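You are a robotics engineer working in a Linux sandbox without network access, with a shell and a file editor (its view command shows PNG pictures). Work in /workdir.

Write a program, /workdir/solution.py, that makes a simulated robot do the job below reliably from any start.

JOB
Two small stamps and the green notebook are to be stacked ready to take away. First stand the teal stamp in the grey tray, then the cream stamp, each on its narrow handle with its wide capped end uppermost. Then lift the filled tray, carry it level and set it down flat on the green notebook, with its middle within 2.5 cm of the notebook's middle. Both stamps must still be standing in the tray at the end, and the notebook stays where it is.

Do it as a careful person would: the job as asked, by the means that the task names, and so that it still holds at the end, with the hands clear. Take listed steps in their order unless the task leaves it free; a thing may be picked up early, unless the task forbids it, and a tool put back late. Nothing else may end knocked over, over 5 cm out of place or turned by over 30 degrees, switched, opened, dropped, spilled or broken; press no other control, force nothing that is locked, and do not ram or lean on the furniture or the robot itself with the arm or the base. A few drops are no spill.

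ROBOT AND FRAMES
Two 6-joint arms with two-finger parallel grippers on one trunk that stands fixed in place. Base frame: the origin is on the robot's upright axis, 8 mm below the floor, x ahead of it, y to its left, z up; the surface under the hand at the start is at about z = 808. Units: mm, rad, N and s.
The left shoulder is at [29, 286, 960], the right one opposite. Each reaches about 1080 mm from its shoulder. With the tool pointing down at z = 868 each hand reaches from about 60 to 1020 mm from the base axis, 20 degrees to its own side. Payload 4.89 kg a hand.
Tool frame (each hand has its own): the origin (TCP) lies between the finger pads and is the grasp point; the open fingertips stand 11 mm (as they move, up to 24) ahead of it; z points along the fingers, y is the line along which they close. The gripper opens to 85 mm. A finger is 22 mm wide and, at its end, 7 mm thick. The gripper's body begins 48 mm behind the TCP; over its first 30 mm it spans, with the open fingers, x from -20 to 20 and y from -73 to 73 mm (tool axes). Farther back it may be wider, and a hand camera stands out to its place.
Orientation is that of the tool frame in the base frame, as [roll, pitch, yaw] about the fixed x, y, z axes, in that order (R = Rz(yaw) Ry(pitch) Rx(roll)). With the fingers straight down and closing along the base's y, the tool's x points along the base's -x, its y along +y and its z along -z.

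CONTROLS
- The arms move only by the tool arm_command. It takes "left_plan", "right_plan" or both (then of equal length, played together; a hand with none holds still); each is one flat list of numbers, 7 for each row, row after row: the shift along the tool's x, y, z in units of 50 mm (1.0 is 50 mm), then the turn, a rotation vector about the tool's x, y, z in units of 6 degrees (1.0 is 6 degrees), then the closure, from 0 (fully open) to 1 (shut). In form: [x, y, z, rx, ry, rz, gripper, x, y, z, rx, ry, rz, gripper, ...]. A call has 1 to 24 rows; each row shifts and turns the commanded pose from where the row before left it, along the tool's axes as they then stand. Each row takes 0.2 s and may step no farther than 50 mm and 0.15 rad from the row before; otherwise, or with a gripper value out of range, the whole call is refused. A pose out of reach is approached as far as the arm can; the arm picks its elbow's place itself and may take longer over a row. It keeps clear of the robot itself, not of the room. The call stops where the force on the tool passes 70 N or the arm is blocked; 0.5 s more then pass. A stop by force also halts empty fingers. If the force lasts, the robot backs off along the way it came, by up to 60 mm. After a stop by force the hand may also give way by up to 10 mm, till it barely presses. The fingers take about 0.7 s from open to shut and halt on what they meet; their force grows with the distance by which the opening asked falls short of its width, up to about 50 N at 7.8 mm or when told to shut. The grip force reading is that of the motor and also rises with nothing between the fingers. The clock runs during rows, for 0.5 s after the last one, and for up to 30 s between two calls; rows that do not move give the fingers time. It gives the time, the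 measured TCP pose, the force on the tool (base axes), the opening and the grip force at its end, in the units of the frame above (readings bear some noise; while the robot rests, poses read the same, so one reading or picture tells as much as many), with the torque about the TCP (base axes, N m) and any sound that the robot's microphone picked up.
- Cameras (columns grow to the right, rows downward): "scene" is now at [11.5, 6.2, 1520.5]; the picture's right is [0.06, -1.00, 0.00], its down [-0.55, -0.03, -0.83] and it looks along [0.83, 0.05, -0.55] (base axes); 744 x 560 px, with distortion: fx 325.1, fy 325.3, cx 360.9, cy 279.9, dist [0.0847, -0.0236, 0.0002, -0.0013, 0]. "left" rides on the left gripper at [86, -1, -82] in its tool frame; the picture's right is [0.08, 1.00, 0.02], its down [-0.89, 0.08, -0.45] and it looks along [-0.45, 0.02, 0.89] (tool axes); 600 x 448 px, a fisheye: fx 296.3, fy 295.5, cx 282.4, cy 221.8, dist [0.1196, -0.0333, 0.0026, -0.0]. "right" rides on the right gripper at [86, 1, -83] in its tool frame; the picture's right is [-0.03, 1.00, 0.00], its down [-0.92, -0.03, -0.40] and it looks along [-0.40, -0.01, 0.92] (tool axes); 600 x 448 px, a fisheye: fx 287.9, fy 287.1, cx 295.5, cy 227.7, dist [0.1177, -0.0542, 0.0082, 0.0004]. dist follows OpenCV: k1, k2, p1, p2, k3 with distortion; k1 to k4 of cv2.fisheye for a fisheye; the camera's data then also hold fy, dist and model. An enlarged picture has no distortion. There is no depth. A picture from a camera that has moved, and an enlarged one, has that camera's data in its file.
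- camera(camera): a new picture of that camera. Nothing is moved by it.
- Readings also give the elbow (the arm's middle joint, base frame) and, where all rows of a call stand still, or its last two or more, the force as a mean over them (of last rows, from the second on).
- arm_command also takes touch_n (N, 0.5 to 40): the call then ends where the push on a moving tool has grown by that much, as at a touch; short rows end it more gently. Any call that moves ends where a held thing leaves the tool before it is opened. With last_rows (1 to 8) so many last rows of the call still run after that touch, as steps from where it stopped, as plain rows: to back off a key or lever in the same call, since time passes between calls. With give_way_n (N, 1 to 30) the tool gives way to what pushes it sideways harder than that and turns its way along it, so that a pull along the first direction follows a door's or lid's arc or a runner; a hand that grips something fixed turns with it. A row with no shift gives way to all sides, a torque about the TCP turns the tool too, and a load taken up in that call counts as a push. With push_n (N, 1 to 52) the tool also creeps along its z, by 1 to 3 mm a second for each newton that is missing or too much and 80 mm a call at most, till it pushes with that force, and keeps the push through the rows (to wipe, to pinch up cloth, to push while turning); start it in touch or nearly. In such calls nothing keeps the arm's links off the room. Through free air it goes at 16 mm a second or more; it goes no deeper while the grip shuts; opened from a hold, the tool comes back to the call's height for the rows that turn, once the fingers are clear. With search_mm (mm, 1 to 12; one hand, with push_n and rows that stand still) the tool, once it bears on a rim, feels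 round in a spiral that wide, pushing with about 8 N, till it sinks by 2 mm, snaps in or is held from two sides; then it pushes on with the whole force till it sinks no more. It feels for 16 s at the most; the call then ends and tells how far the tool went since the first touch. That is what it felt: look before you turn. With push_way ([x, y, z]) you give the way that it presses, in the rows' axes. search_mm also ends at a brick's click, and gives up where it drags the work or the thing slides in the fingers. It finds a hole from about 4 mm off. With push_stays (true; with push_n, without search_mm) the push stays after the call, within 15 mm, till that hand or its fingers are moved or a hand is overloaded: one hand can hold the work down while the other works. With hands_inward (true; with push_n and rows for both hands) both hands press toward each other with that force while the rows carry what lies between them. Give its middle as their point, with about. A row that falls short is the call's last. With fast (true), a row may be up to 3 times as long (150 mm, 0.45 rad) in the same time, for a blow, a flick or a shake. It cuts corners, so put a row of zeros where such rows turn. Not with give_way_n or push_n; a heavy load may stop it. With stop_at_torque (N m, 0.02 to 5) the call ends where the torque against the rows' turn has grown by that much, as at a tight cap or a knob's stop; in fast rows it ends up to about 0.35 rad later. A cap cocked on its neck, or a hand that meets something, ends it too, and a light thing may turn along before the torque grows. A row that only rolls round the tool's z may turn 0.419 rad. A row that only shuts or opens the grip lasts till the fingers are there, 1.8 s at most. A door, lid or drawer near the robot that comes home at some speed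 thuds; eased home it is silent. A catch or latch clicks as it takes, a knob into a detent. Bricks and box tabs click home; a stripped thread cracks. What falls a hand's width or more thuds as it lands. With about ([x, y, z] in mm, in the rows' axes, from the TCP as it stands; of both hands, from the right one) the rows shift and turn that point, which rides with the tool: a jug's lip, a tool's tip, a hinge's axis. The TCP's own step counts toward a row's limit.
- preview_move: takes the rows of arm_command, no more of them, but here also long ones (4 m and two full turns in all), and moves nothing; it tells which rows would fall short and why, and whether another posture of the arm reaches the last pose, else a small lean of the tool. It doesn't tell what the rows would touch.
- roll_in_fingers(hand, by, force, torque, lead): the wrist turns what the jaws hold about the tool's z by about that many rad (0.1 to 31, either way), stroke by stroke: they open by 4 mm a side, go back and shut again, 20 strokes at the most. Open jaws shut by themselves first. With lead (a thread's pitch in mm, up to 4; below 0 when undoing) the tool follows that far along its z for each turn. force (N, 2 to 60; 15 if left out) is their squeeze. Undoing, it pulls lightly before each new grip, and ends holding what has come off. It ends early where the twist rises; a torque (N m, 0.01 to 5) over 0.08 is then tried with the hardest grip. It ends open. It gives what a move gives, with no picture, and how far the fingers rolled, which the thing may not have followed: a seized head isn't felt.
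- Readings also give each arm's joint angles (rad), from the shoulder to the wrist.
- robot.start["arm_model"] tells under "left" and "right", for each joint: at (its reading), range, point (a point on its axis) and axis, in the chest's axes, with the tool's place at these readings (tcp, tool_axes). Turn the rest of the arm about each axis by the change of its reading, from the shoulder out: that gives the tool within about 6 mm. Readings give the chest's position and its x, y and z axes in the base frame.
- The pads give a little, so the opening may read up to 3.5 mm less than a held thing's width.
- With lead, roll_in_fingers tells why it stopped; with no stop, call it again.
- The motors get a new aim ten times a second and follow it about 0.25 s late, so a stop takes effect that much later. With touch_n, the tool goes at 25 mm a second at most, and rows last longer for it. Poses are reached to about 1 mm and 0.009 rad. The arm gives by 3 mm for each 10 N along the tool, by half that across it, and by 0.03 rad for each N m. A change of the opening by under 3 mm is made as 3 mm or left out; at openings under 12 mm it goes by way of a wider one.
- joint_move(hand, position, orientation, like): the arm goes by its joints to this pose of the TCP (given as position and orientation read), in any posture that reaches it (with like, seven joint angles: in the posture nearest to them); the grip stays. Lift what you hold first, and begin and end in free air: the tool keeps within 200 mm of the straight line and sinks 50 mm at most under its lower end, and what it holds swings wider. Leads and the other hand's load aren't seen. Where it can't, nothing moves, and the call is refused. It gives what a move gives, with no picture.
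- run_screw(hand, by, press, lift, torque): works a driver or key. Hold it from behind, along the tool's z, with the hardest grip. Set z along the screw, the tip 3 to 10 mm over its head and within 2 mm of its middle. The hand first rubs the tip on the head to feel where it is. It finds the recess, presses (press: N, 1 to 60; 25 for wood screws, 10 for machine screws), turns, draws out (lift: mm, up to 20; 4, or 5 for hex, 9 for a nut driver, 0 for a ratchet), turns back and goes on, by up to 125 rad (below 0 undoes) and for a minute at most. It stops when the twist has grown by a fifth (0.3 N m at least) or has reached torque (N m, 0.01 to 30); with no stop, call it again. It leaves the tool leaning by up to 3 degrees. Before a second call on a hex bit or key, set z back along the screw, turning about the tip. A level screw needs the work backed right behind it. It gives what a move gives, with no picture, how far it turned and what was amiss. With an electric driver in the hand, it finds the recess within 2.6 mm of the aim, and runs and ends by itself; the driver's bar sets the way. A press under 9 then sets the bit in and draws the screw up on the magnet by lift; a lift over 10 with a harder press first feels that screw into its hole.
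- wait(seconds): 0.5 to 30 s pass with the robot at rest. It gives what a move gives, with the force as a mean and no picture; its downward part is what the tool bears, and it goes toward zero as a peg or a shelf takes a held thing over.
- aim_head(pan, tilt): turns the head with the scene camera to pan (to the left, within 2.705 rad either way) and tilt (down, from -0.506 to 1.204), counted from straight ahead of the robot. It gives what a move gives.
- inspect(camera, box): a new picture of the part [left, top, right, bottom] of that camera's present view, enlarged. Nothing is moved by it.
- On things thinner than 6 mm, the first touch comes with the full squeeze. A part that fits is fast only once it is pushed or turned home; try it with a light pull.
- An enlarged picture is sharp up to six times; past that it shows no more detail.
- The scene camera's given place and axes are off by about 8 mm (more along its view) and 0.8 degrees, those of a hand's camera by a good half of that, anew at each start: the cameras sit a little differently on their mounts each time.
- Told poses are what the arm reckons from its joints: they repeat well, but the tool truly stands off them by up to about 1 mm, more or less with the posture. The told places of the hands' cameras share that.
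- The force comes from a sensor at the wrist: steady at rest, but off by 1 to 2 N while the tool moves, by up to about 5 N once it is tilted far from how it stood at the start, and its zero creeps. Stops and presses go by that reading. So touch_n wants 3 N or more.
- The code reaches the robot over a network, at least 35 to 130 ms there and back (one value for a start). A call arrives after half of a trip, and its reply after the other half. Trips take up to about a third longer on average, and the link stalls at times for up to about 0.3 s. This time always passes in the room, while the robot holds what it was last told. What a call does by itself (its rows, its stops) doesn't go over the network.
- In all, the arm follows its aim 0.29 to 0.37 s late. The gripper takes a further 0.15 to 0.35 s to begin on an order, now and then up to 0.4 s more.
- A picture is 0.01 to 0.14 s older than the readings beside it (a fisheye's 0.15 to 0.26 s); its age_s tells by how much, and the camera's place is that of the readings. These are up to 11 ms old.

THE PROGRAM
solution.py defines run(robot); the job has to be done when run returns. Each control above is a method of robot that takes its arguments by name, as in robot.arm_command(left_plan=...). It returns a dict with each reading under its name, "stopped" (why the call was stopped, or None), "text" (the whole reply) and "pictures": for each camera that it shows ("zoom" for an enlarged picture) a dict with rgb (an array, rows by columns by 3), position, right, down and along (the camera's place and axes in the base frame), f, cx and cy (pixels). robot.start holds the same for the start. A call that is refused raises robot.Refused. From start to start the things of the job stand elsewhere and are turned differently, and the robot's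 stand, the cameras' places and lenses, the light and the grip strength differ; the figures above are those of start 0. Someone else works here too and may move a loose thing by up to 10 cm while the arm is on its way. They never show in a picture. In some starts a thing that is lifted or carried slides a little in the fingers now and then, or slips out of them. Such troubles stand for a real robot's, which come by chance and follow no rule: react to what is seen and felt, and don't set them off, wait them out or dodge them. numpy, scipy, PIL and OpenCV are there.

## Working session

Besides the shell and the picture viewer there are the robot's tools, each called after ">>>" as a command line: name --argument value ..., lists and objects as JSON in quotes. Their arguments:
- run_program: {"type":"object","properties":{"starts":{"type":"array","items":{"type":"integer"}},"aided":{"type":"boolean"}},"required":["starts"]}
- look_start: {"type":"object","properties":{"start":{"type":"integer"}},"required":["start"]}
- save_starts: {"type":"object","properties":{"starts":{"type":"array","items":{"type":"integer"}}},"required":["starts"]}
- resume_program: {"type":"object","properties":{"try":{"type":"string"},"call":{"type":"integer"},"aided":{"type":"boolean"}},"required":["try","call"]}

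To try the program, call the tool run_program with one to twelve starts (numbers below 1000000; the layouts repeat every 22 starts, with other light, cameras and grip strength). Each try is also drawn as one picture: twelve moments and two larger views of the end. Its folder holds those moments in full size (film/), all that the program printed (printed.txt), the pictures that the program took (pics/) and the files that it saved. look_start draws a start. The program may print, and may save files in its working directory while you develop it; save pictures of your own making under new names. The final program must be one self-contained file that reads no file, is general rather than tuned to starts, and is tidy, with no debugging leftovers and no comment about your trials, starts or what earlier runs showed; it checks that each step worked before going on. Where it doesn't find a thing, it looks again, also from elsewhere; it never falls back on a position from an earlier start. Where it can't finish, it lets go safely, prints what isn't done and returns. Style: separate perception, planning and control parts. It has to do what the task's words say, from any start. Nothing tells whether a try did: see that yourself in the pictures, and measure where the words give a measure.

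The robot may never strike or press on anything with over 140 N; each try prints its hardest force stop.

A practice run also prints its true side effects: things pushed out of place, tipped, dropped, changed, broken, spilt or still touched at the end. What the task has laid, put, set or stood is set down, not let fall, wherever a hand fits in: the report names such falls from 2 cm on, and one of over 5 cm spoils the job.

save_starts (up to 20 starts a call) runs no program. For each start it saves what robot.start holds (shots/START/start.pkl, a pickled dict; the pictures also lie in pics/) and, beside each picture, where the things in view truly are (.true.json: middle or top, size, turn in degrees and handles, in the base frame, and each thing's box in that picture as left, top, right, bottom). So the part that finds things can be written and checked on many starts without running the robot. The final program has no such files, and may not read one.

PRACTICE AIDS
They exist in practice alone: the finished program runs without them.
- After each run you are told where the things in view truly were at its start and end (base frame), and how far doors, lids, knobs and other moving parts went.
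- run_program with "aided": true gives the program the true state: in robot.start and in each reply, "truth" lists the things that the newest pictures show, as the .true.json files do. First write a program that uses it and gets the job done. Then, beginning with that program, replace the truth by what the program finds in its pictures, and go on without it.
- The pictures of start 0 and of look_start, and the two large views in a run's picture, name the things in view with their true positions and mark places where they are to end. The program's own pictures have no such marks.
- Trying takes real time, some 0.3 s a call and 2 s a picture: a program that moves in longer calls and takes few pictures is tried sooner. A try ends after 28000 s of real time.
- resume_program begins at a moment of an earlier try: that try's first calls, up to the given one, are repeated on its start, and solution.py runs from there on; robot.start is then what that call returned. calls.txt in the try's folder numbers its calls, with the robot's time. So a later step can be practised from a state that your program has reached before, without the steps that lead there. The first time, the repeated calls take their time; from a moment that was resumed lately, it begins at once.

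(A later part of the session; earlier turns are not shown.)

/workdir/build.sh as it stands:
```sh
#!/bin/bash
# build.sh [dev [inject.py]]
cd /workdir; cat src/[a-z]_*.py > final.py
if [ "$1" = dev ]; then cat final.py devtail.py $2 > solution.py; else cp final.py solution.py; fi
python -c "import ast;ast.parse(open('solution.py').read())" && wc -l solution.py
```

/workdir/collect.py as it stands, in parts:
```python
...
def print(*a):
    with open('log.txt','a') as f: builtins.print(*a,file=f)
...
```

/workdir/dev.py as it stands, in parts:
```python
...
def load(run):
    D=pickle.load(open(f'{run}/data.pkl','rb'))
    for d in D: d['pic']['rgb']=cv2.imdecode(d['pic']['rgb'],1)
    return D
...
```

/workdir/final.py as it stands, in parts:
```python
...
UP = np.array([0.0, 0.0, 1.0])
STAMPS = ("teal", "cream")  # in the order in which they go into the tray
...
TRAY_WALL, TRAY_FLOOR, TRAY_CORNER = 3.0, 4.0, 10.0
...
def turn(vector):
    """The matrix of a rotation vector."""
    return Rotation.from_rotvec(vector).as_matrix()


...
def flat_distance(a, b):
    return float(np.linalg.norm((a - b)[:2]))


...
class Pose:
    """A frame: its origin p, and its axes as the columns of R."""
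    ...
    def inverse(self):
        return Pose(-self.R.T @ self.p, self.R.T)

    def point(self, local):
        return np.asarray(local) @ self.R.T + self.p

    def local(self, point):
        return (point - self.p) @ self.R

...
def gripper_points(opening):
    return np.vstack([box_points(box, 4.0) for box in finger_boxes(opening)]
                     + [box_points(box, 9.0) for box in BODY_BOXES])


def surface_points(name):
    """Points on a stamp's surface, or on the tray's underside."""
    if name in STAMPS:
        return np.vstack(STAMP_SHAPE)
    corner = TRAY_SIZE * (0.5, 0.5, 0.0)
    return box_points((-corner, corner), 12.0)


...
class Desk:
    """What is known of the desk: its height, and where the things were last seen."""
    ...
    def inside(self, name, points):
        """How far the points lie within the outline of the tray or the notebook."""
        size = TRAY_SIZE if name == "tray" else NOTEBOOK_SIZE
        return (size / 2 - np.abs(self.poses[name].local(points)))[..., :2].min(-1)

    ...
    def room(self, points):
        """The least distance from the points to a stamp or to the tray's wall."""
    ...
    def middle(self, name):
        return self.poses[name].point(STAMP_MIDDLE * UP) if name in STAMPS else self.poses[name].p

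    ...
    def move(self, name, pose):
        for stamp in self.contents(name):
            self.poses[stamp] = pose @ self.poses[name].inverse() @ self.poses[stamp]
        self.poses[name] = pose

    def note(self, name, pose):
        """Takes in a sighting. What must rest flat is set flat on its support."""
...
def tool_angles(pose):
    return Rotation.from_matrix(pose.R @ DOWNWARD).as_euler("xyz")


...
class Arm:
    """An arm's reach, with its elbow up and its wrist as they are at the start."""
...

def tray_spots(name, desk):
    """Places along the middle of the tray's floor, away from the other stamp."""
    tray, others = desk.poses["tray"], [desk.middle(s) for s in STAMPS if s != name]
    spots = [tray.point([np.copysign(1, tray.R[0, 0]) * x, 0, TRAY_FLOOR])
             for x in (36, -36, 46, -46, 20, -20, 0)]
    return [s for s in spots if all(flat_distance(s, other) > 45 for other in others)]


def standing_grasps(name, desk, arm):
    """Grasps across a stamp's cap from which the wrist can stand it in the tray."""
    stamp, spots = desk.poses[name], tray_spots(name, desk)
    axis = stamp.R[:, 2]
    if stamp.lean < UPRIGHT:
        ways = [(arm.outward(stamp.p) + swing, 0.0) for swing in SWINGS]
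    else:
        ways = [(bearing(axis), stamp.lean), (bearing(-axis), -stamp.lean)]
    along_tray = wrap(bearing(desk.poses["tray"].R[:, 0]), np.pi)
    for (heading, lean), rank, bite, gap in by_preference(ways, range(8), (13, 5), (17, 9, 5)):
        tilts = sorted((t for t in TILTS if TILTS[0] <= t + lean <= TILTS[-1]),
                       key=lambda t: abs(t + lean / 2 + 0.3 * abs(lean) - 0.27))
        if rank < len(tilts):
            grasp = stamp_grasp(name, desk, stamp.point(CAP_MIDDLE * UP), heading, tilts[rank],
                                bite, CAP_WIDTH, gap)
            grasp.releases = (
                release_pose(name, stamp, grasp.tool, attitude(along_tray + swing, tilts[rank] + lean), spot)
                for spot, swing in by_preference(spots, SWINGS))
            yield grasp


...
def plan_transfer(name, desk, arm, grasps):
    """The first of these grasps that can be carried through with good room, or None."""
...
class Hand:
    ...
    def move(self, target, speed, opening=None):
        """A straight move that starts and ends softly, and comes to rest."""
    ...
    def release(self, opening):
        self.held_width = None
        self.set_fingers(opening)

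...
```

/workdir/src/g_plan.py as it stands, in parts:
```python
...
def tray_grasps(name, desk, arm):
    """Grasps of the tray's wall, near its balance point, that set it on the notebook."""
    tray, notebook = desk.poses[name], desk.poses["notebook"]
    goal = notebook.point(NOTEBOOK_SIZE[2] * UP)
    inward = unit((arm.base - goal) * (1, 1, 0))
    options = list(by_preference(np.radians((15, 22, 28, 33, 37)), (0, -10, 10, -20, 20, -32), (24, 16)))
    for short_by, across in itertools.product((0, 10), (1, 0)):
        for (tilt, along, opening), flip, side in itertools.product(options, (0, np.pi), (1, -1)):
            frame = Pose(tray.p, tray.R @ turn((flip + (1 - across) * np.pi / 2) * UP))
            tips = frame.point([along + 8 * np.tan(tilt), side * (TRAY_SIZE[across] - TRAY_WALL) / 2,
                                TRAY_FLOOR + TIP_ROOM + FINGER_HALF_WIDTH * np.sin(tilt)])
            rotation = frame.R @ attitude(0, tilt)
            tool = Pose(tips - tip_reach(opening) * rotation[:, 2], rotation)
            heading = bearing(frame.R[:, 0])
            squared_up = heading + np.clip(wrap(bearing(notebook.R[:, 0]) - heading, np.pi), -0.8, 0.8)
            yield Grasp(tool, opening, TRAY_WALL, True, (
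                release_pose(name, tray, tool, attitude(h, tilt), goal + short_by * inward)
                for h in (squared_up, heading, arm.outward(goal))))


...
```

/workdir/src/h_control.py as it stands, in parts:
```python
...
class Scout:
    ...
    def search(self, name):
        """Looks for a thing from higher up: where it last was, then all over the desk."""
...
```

```bash
cd /workdir && cat > ed.py <<'E'
def sub(f,a,b):
    import glob
    f=glob.glob(f'/workdir/src/{f}_*.py')[0] if len(f)==1 else f
    s=open(f).read(); assert s.count(a)==1,(f,s.count(a),a); open(f,'w').write(s.replace(a,b))
def cut(f,a,b,new):
    import glob
    f=glob.glob(f'/workdir/src/{f}_*.py')[0]
    s=open(f).read(); i=s.index(a); j=s.index(b,i+1) if b else len(s); open(f,'w').write(s[:i]+new+s[j:])
E
cat > t_plan.py <<'E'
import pickle,json,sys,time
from final import *
TN={'teal':'teal stamp','cream':'cream stamp','tray':'grey stamp tray','notebook':'green notebook'}
def pp(p): return f"{np.round(p.p).astype(int).tolist()} {np.round(np.degrees(tool_angles(p))*[1,-1,1]).astype(int).tolist()[1:]}"
def setup(n):
    s=pickle.load(open(f'/workdir/shots/{n}/start.pkl','rb')); T={}
    for c in('scene','left','right'): T.update({t['name']:t for t in json.load(open(f'/workdir/shots/{n}/pics/000_{c}.true.json'))['things'] if 'centre' in t})
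    z=T['teal stamp']['centre'][2]-16; d=Desk(z)
    for k,v in TN.items():
        t=T[v]; d.note(k,Pose(np.array(t['centre'][:2]+[z]),turn(np.radians(t['yaw']+(90 if t['size'][0]<t['size'][1] else 0))*UP)))
    return s,d
if __name__=='__main__':
  for n in range(22):
    s,d=setup(n); arm=Arm(s,'left'); o=[];t0=time.time()
    gap=-d.inside('notebook',d.poses['tray'].point(surface_points('tray'))).max()
    for k,g in(('teal',standing_grasps),('cream',standing_grasps),('tray',tray_grasps)):
        t=plan_transfer(k,d,arm,g)
        if k=='tray': o.append(f"{pp(t.grasp.tool).split('] ')[1]} o{t.grasp.opening:.0f} r{d.room(t.grasp.tool.point(gripper_points(t.grasp.opening))):.0f} {np.round(d.poses[k].local(t.grasp.tool.point(24*UP)))} {pp(t.release)}")
        d.move(k,t.release@t.grasp.tool.inverse()@d.poses[k])
    print(n,' | '.join(o),round(flat_distance(d.middle('tray'),d.middle('notebook'))),round(time.time()-t0,1),'gap',round(gap))
E
python - <<'E'
from ed import *
cut('g','def tray_spots','def standing_grasps','''def tray_spots(name, desk, arm):
    """Places on the tray's floor, away from the other stamp and from the wall to be gripped."""
    tray, others = desk.poses["tray"], [desk.middle(s) for s in STAMPS if s != name]
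    ahead, to_arm = np.copysign(1, tray.R[0, 0]), np.copysign(1, tray.R[1, 1] * arm.base[1])
    spots = [tray.point([ahead * x, -8 * to_arm, TRAY_FLOOR]) for x in (36, -36, 46, -46, 20, -20, 0)]
    return [s for s in spots if all(flat_distance(s, other) > 45 for other in others)]


''')
sub('g','tray_spots(name, desk)\n','tray_spots(name, desk, arm)\n')
E
./build.sh dev; python t_plan.py
```

```text
1198 solution.py
0 [15, -20] o24 r7 [ 2. 48.  9.] [952, 73, 853] [15, -20] 0 0.1 gap 51
1 [22, -82] o24 r10 [74. 17. 10.] [998, 118, 851] [22, -14] 0 0.2 gap 26
2 [15, 9] o24 r7 [ 2. 49.  9.] [887, 79, 839] [15, 22] 0 0.1 gap 192
3 [28, -70] o24 r9 [74. 16. 11.] [1039, 150, 846] [28, -12] 0 0.2 gap 166
4 [15, -5] o24 r7 [ 2. 49.  9.] [858, 123, 842] [15, 41] 0 0.1 gap 81
5 [15, -9] o24 r7 [ 2. 48.  9.] [825, 110, 848] [15, 17] 0 0.1 gap 24
6 [15, 21] o24 r7 [ 2. 49.  9.] [941, 178, 838] [15, 67] 0 0.1 gap 53
7 [15, 10] o24 r7 [ 2. 48.  9.] [962, 150, 843] [15, -36] 0 0.1 gap 36
8 [15, -5] o24 r7 [ 2. 49.  9.] [780, 91, 847] [15, 4] 0 0.1 gap 14
9 [15, 1] o24 r7 [ 2. 49.  9.] [848, 53, 846] [15, 45] 0 0.1 gap 199
10 [15, -10] o24 r7 [ 2. 49.  9.] [962, 245, 835] [15, 36] 0 0.1 gap 136
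11 [15, 22] o24 r7 [ 2. 48.  9.] [838, 133, 848] [15, 68] 0 0.1 gap 20
12 [15, -12] o24 r7 [ 2. 49.  9.] [842, 73, 844] [15, 32] 0 0.1 gap 56
13 [15, -9] o24 r7 [ 2. 49.  9.] [946, 69, 846] [15, -11] 0 0.1 gap 141
14 [15, -2] o24 r7 [ 2. 48.  9.] [968, 186, 836] [15, 44] 0 0.1 gap 92
15 [28, -107] o24 r9 [74. 16. 11.] [1001, 64, 841] [28, -17] 0 0.3 gap 123
16 [15, -13] o24 r7 [ 2. 48.  9.] [893, 46, 846] [15, -40] 0 0.1 gap 31
17 [15, 16] o24 r7 [ 2. 49.  9.] [929, 101, 849] [15, -6] 0 0.1 gap 136
18 [15, -5] o24 r7 [ 2. 49.  9.] [865, 34, 847] [15, -51] 0 0.1 gap 132
19 [15, 16] o24 r7 [ 2. 48.  9.] [857, 123, 852] [15, 50] 0 0.1 gap 163
20 [15, -8] o24 r7 [ 2. 49.  9.] [876, 38, 852] [15, -54] 0 0.1 gap 98
21 [15, 12] o24 r7 [ 2. 48.  9.] [925, 203, 848] [15, 58] 0 0.1 gap 89
```

```bash
cd /workdir && python - <<'E'
from ed import *
sub('g','(24, 16)','(20, 14)')
E
./build.sh dev; python t_plan.py | awk '$1==1||$1==3||$1==15||$1==14||$1==0'
```

```text
1198 solution.py
0 [15, -20] o20 r7 [ 2. 48.  9.] [952, 73, 853] [15, -20] 0 0.1 gap 51
1 [22, 8] o20 r8 [-29.  48.  10.] [981, 97, 852] [22, -15] 0 0.2 gap 26
3 [28, 20] o20 r8 [-28.  48.  11.] [997, 104, 846] [28, 20] 0 0.2 gap 166
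14 [15, -2] o20 r7 [ 2. 49.  9.] [968, 186, 836] [15, 44] 0 0.1 gap 92
15 [22, -17] o20 r8 [-29.  49.  10.] [983, 43, 842] [22, -17] 0 0.1 gap 123
```

>>> run_program --starts '[0,3]' --aided true

```text
start 0: the program ran to its end; ended at 146 s after 79 calls; force stops 0; side effects: none; picture: runs/008_start0/film.png
truly, at the start (base frame, mm): teal stamp middle [664.0, -119.0, 824.0], turned -97.0 degrees; grey stamp tray top [677.0, 102.0, 812.0], turned -110.0 degrees; cream stamp middle [637.0, -223.0, 824.0], turned -94.0 degrees; grey stamp tray middle [677.0, 102.0, 819.0], turned -110.0 degrees; green notebook middle [939.0, 26.0, 814.0], turned -147.0 degrees; cream stamp cap middle [637.0, -223.0, 838.0], turned -94.0 degrees; teal stamp cap middle [664.0, -119.0, 838.0], turned -97.0 degrees; stamped sheet middle [855.0, -316.0, 808.0], its own corners [[770.0, -199.0, 810.0], [741.0, -410.0, 808.0], [944.0, -435.0, 811.0], [968.0, -222.0, 808.0]], 100% lying open; violet ink pad lid middle [777.0, -536.0, 820.0], turned to -0.0 degrees (shut 0.0, open 178.0); violet ink pad middle [776.0, -537.0, 813.0], turned -142.0 degrees
truly, at the end (base frame, mm): teal stamp middle [969.0, 7.0, 841.0], turned -84.0 degrees; grey stamp tray top [939.0, 26.0, 825.0], turned -110.0 degrees; cream stamp middle [902.0, 30.0, 841.0], turned -75.0 degrees; grey stamp tray middle [939.0, 26.0, 832.0], turned -110.0 degrees; green notebook middle [939.0, 26.0, 814.0], turned -147.0 degrees
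truly, parts that move: violet ink pad lid turns from 0 (shut) to 178 (open) degrees: -0 at the start, -0 to -0 on the way, -0 at the end; red ink pad lid turns from 0 (shut) to 178 (open) degrees: -0 at the start, -0 to -0 on the way, -0 at the end

start 3: the program ran to its end; ended at 140 s after 79 calls; force stops 0; side effects: none; picture: runs/008_start3/film.png
truly, at the start (base frame, mm): teal stamp middle [666.0, -43.0, 817.0], turned -83.0 degrees; grey stamp tray top [731.0, 171.0, 805.0], turned -70.0 degrees; cream stamp middle [683.0, -154.0, 817.0], turned -94.0 degrees; grey stamp tray middle [731.0, 171.0, 812.0], turned -70.0 degrees; green notebook middle [1050.0, 72.0, 807.0], turned -21.0 degrees; cream stamp cap middle [683.0, -154.0, 831.0], turned -94.0 degrees; teal stamp cap middle [666.0, -43.0, 831.0], turned -83.0 degrees; stamped sheet middle [886.0, -214.0, 801.0], its own corners [[787.0, -109.0, 803.0], [785.0, -321.0, 801.0], [990.0, -321.0, 804.0], [987.0, -106.0, 801.0]], 100% lying open
truly, at the end (base frame, mm): teal stamp middle [1089.0, 53.0, 834.0], turned -68.0 degrees; grey stamp tray top [1056.0, 69.0, 818.0], turned -102.0 degrees; cream stamp middle [1018.0, 68.0, 834.0], turned -72.0 degrees; grey stamp tray middle [1056.0, 69.0, 825.0], turned -102.0 degrees; green notebook middle [1050.0, 72.0, 807.0], turned -21.0 degrees
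truly, parts that move: violet ink pad lid turns from 0 (shut) to 178 (open) degrees: -0 at the start, -0 to -0 on the way, -0 at the end; red ink pad lid turns from 0 (shut) to 178 (open) degrees: -0 at the start, -0 to -0 on the way, -0 at the end
```

```bash
cd /workdir && grep -v "PIC\|visit.move" runs/008_start3/log.txt | cut -c1-170 | sed 's/stopped in row.*/STOP/'
```

```text
      TRUE teal [666, -43, 817] y-83 t0 | cream [683, -154, 817] y-94 t0 | tray [731, 171, 812] y-70 t0 | notebook [1050, 72, 807] y-21 t0
  3.3 r take_up_work.move            [400.6, -419.9, 1199.5] F [0.0, 0.5, -0.2] w 85.0 gf 0.0
      CALIBRATE [-3.1 -1.  13.9] [-0.58  0.18 -0.04] z 800.7 (1.1s)
      FIND take_up_work.spot notebook [1055, 68, 807] L0 s0.94 v0.61 err [5, -4, 0] T0 (0.2s)
      FIND take_up_work.spot tray [731, 170, 811] L0 s0.93 v1.00 err [0, -1, -1] T0 (0.3s)
      FIND take_up_work.spot teal [665, -45, 817] L0 s0.87 v1.00 err [-1, -2, 0] T0 (0.8s)
      FIND take_up_work.spot cream [683, -157, 817] L0 s0.95 v1.00 err [0, -3, 0] T0 (0.8s)
      FIND locate.spot teal [665, -44, 817] L1 s0.87 v1.00 err [-1, -1, 0] T0 (0.3s)
      PLAN_TRANSFER teal standing_grasps [662, -43, 841] [0, 15, -27] o60.0 room 17.0 lift 34 -> [765, 173, 845] [0, 15, 20] (0.0s)
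 29.3 l pick.move                    [662.5, -42.5, 891.2] F [0.5, -0.3, 0.8] w 60.5 gf 0.1
      GLANCE pick.confirm teal [665, -44, 817] L0 s0.90 v1.00 err [-1, -1, 0] T0 (0.1s)
 33.2 l pick.lower                   [662.2, -42.7, 841.8] F [-0.6, 0.0, 1.1] w 60.5 gf 0.1
      LOWER pick None (0.0s)
      GLANCE pick.confirm teal [666, -44, 817] L0 s0.82 v1.00 err [0, -1, 0] T0 (0.1s)
 35.5 l pick.grip.set_fingers        [662.2, -42.7, 841.8] F [-0.4, 0.0, 0.9] w 36.4 gf 0.0
 37.5 l pick.grip.set_fingers        [662.2, -42.7, 841.9] F [-0.4, 0.0, 1.1] w 25.9 gf 49.7
      TRUE teal [665, -43, 817] y-84 t0 | cream [683, -154, 817] y-94 t0 | tray [731, 171, 812] y-70 t0 | notebook [1050, 72, 807] y-21 t0
 39.6 l deliver.move                 [661.9, -42.5, 875.6] F [0.1, -0.2, 1.0] w 25.9 gf 49.5
      TRUE teal [665, -43, 850] y-84 t0 | cream [683, -154, 817] y-94 t0 | tray [731, 171, 812] y-70 t0 | notebook [1050, 72, 807] y-21 t0
 44.1 l deliver.move                 [765.0, 173.1, 876.0] F [0.1, -0.2, 0.1] w 25.9 gf 49.9
      TRUE teal [768, 175, 851] y-37 t0 | cream [683, -154, 817] y-94 t0 | tray [731, 171, 812] y-70 t0 | notebook [1050, 72, 807] y-21 t0
      GLANCE deliver.displacement tray [731, 170, 812] L0 s0.95 v0.65 err [0, -1, 0] T0 (0.1s)
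      FIND deliver.displacement tray [731, 170, 812] L0 s0.95 v0.65 err [0, -1, 0] T0 (0.1s)
 47.5 l deliver.lower                [764.7, 173.2, 845.8] F [0.3, 1.2, 1.2] w 25.9 gf 50.2 STOP
      TRUE teal [768, 175, 821] y-37 t0 | cream [683, -154, 817] y-94 t0 | tray [731, 171, 812] y-70 t0 | notebook [1050, 72, 807] y-21 t0
      LOWER deliver 0.6 (0.0s)
 49.6 l deliver.release.set_fingers  [764.6, 173.2, 845.8] F [0.2, 1.3, 0.4] w 44.4 gf 0.0
 51.2 l rise.move                    [765.5, 173.0, 896.0] F [0.3, 0.8, -0.3] w 44.4 gf 0.0
      FIND review.locate.spot tray [731, 170, 811] L0 s1.00 v1.00 err [0, -1, -1] T0 (0.1s)
      FIND review.spot teal [767, 174, 821] L1 s0.99 v1.00 err [-1, -1, 0] T0 (0.3s)
      FIND locate.spot cream [682, -155, 817] L1 s1.00 v1.00 err [-1, -1, 0] T0 (0.3s)
      PLAN_TRANSFER cream standing_grasps [680, -153, 841] [0, 15, -34] o60.0 room 17.0 lift 34 -> [697, 149, 845] [0, 15, 20] (0.0s)
 62.9 l pick.move                    [680.8, -152.9, 891.2] F [-0.6, 0.2, 0.9] w 60.5 gf 0.0
      GLANCE pick.confirm cream [683, -155, 817] L0 s0.98 v1.00 err [0, -1, 0] T0 (0.1s)
 66.8 l pick.lower                   [680.3, -153.3, 841.9] F [-0.2, -0.4, 1.3] w 60.5 gf 0.2
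      LOWER pick None (0.0s)
      GLANCE pick.confirm cream [684, -156, 817] L0 s0.99 v1.00 err [1, -2, 0] T0 (0.1s)
 69.1 l pick.grip.set_fingers        [680.3, -153.2, 842.0] F [-0.1, 0.0, 1.3] w 36.4 gf 0.1
 71.2 l pick.grip.set_fingers        [680.3, -153.2, 842.1] F [-0.1, 0.0, 1.0] w 25.9 gf 49.2
 73.2 l deliver.move                 [680.0, -153.0, 876.0] F [-0.4, 0.0, 0.6] w 25.9 gf 49.4
      TRUE teal [768, 175, 821] y-37 t0 | cream [683, -154, 851] y-94 t0 | tray [731, 171, 812] y-70 t0 | notebook [1050, 72, 807] y-21 t0
 78.5 l deliver.move                 [696.6, 149.4, 875.7] F [0.2, 0.4, 0.5] w 25.9 gf 49.7
      TRUE teal [768, 175, 821] y-37 t0 | cream [700, 151, 850] y-41 t0 | tray [731, 171, 812] y-70 t0 | notebook [1050, 72, 807] y-21 t0
      GLANCE deliver.displacement tray [731, 170, 812] L0 s0.77 v0.61 err [0, -1, 0] T0 (0.1s)
      FIND deliver.displacement tray [731, 170, 812] L0 s0.78 v0.61 err [0, -1, 0] T0 (0.1s)
 82.1 l deliver.lower                [697.0, 149.1, 845.9] F [0.3, 0.7, 1.6] w 25.9 gf 50.2 STOP
      TRUE teal [768, 175, 821] y-37 t0 | cream [700, 151, 821] y-41 t0 | tray [731, 171, 812] y-70 t0 | notebook [1050, 72, 807] y-21 t0
      LOWER deliver 0.7 (0.0s)
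 84.2 l deliver.release.set_fingers  [696.9, 149.2, 845.8] F [0.2, 0.6, 0.3] w 44.4 gf 0.0
 85.9 l rise.move                    [696.7, 149.2, 896.2] F [0.1, 0.5, -0.3] w 44.4 gf 0.0
      FIND review.locate.spot tray [731, 170, 812] L0 s0.99 v1.00 err [0, -1, 0] T0 (0.1s)
      FIND review.spot teal [767, 174, 822] L1 s0.99 v1.00 err [-1, -1, 1] T0 (0.3s)
      FIND review.spot cream [700, 150, 821] L1 s0.95 v1.00 err [0, -1, 0] T0 (0.3s)
      FIND locate.spot notebook [1054, 68, 807] L0 s0.70 v1.00 err [4, -4, 0] T0 (0.1s)
      PLAN_TRANSFER tray tray_grasps [678, 202, 833] [0, 28, 20] o20 room 7.8 lift 34 -> [1026, 124, 846] [0, 28, -12] (0.1s)
 99.5 l pick.move                    [677.4, 202.2, 882.9] F [0.9, 1.1, 0.5] w 19.6 gf 0.1
      GLANCE pick.confirm tray [732, 170, 812] L0 s0.84 v0.90 err [1, -1, 0] T0 (0.1s)
104.1 l pick.lower                   [677.5, 202.5, 830.9] F [0.2, 1.3, 0.5] w 19.6 gf 0.1 STOP
      LOWER pick -2.3 (0.0s)
105.4 l pick.rise.move               [677.3, 202.8, 833.2] F [0.6, 1.1, 0.9] w 19.6 gf 0.0
      GLANCE pick.confirm tray [732, 169, 812] L0 s0.63 v0.62 err [1, -2, 0] T0 (0.1s)
107.3 l pick.grip.set_fingers        [677.2, 202.8, 833.1] F [0.0, 1.0, 0.5] w 12.2 gf 0.1
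109.2 l pick.grip.set_fingers        [677.2, 202.8, 833.0] F [0.2, 1.3, 0.7] w 2.8 gf 58.2
      TRUE teal [768, 175, 821] y-36 t0 | cream [700, 151, 821] y-41 t0 | tray [731, 171, 812] y-70 t0 | notebook [1050, 72, 807] y-21 t0
111.2 l deliver.move                 [678.0, 202.7, 866.6] F [0.9, 1.1, -0.5] w 2.8 gf 58.5
      TRUE teal [769, 176, 853] y-36 t1 | cream [701, 151, 854] y-40 t1 | tray [732, 171, 845] y-70 t1 | notebook [1050, 72, 807] y-21 t0
114.7 l deliver.move                 [852.0, 163.3, 866.7] F [0.4, 0.4, 0.2] w 2.8 gf 57.9
      TRUE teal [931, 112, 854] y-52 t0 | cream [859, 108, 854] y-57 t0 | tray [895, 118, 845] y-86 t0 | notebook [1050, 72, 807] y-21 t0
118.2 l deliver.move                 [1026.0, 124.0, 866.2] F [0.2, 0.8, 0.4] w 2.8 gf 59.0
      TRUE teal [1089, 54, 853] y-68 t0 | cream [1018, 68, 854] y-72 t0 | tray [1055, 69, 844] y-102 t0 | notebook [1050, 72, 807] y-21 t0
      TRUE teal [1089, 54, 853] y-68 t0 | cream [1018, 68, 853] y-72 t0 | tray [1055, 69, 844] y-102 t0 | notebook [1050, 72, 807] y-21 t0
      GLANCE deliver.displacement notebook [1054, 68, 807] L0 s1.00 v0.56 err [4, -4, 0] T0 (0.1s)
      FIND deliver.displacement notebook [1055, 68, 807] L0 s1.00 v0.56 err [5, -4, 0] T0 (0.1s)
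121.1 l deliver.lower                [1026.1, 124.1, 846.0] F [0.5, 0.2, 2.5] w 2.8 gf 58.1 STOP
      TRUE teal [1089, 53, 834] y-68 t0 | cream [1018, 68, 834] y-72 t0 | tray [1056, 69, 825] y-102 t0 | notebook [1050, 72, 807] y-21 t0
      LOWER deliver -0.2 (0.0s)
123.6 l deliver.release.set_fingers  [1026.2, 124.1, 846.0] F [0.3, 0.2, 1.3] w 19.9 gf 0.1
125.3 l rise.move                    [1026.3, 123.9, 895.9] F [0.7, 0.6, 0.9] w 19.9 gf 0.0
      FIND review.locate.spot tray [1053, 68, 825] L0 s0.87 v1.00 err [-3, -1, 0] T0 (0.1s)
      FIND review.spot teal [1088, 52, 834] L2 s1.00 v1.00 err [-1, -1, 0] T0 (0.3s)
      FIND review.spot cream [1017, 67, 835] L1 s0.93 v1.00 err [-1, -1, 1] T0 (0.3s)
      FIND review.locate.spot notebook [1055, 68, 807] L0 s0.84 v0.72 err [5, -4, 0] T0 (0.1s)
134.9 l clear_hands.withdraw.rise.move [996.2, 141.7, 1055.0] F [0.4, 0.6, 0.9] w 19.9 gf 0.2
140.4 l clear_hands.move             [403.2, 419.4, 1205.7] F [-0.6, 0.8, 0.1] w 85.0 gf 0.1
```

View /workdir/runs/008_start3/film.png

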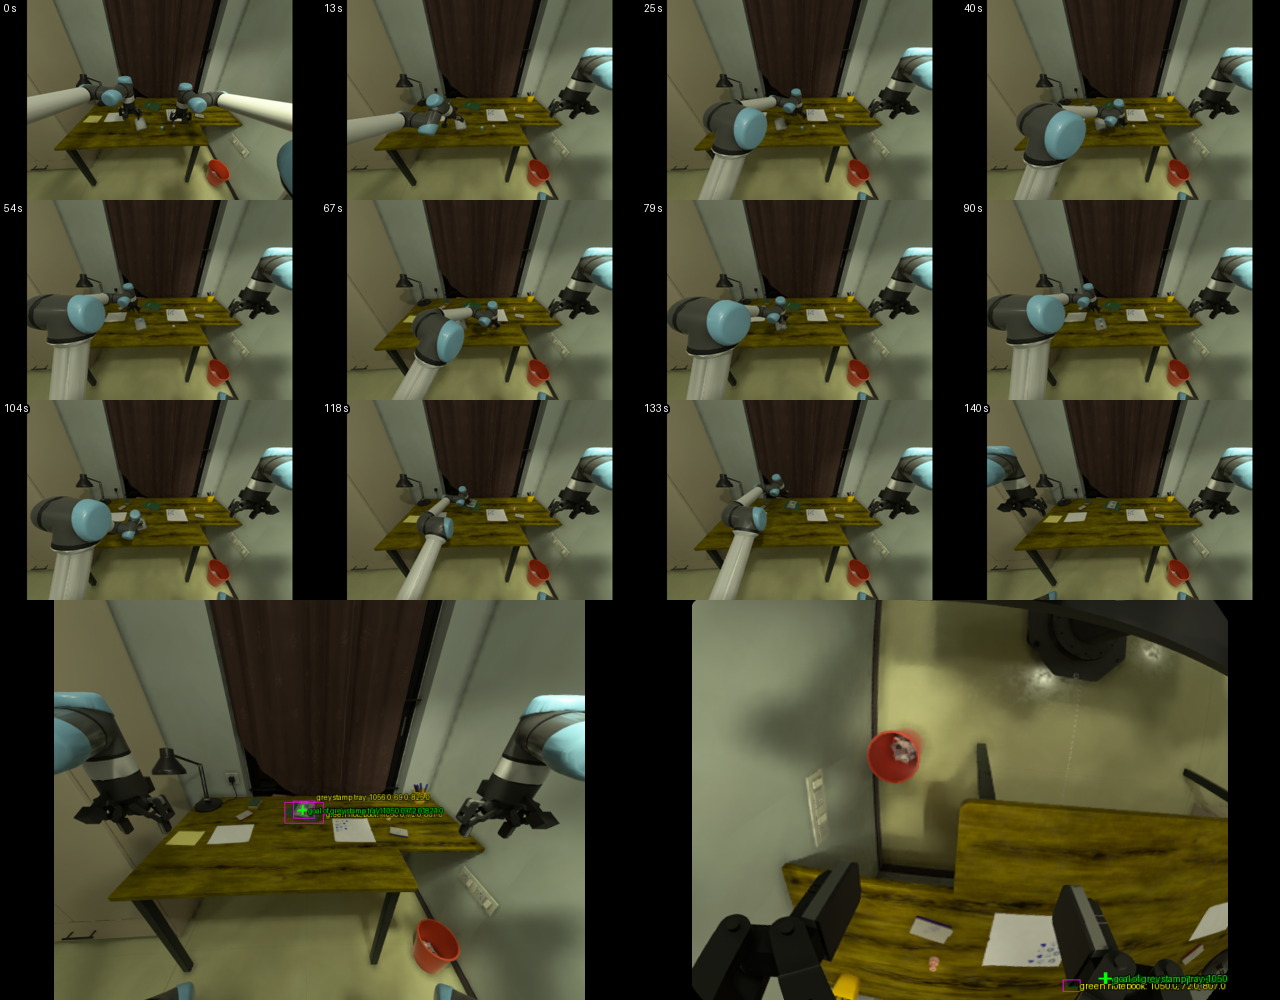

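```bash
cd /workdir && cat > summ.py <<'E'
import sys,glob,re,numpy as np
for d in sorted(glob.glob(f'runs/{sys.argv[1]}*'),key=lambda d:(d[:8],int(re.findall(r'\d+',d)[1]))):
    L=open(d+'/log.txt').read().split('\n'); P=open(d+'/printed.txt').read().strip().replace('\n',' / ')
    T=[{m[0]:(np.array(eval(m[1])),int(m[2]),int(m[3])) for m in re.findall(r'(\w+) (\[[^\]]*\]) y(-?\d+) t(\d+)',l)} for l in L if 'TRUE' in l]
    o=d[5:]
    if T:
        e=T[-1]; off=np.linalg.norm((e['tray'][0]-e['notebook'][0])[:2])
        ok=off<25 and all(e[k][2]<3 for k in e) and all(np.linalg.norm((e[k][0]-e['tray'][0])[:2])<75 and 7<=e[k][0][2]-e['tray'][0][2]<=11 for k in('teal','cream'))
        n0=[t for t in T if 'notebook' in t][0]
        o+=f" {'OK' if ok else 'FAIL'} off{off:.0f} nb{np.linalg.norm(e['notebook'][0]-n0['notebook'][0]):.0f} tilt{max(t['tray'][2] for t in T if 'tray' in t)}"
    for k in('teal','cream','tray','notebook'):
        for w in('FIND','GLANCE'):
            m=[re.search(rf' {k} \[.*? s([\d.-]+) v([\d.]+)(?: err (\[.*?\]))?',l) for l in L if w in l and not(w=='FIND' and 'displ' in l)]; m=[x for x in m if x]
            if m: o+=(f" | {k[:2]}" if w=='FIND' else ' g')+f"{min(float(x[1]) for x in m):.2f}"[1:]+(f"/{max(np.linalg.norm(eval(x[3])) for x in m if x[3]):.0f}" if T else '')
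    t=[l for l in L if re.match(r' *\d+\.\d [lr] ',l)][-1].split()[0]
    print(o,'| none',sum('NONE' in l and 'displ' not in l for l in L),f't{t}',P,'EXC' if any('Traceback' in l for l in L) else '')
E
python summ.py 008
```

```text
008_start0 OK off0 nb0 tilt0 | te.90/2 g.85/1 | cr.65/2 g.99/1 | tr.96/3 g.82/1 | no.64/3 g.66/9 | none 0 t145.9  
008_start3 OK off7 nb0 tilt1 | te.87/2 g.82/1 | cr.93/3 g.98/2 | tr.87/3 g.63/2 | no.70/6 g.00/6 | none 0 t140.4  
```

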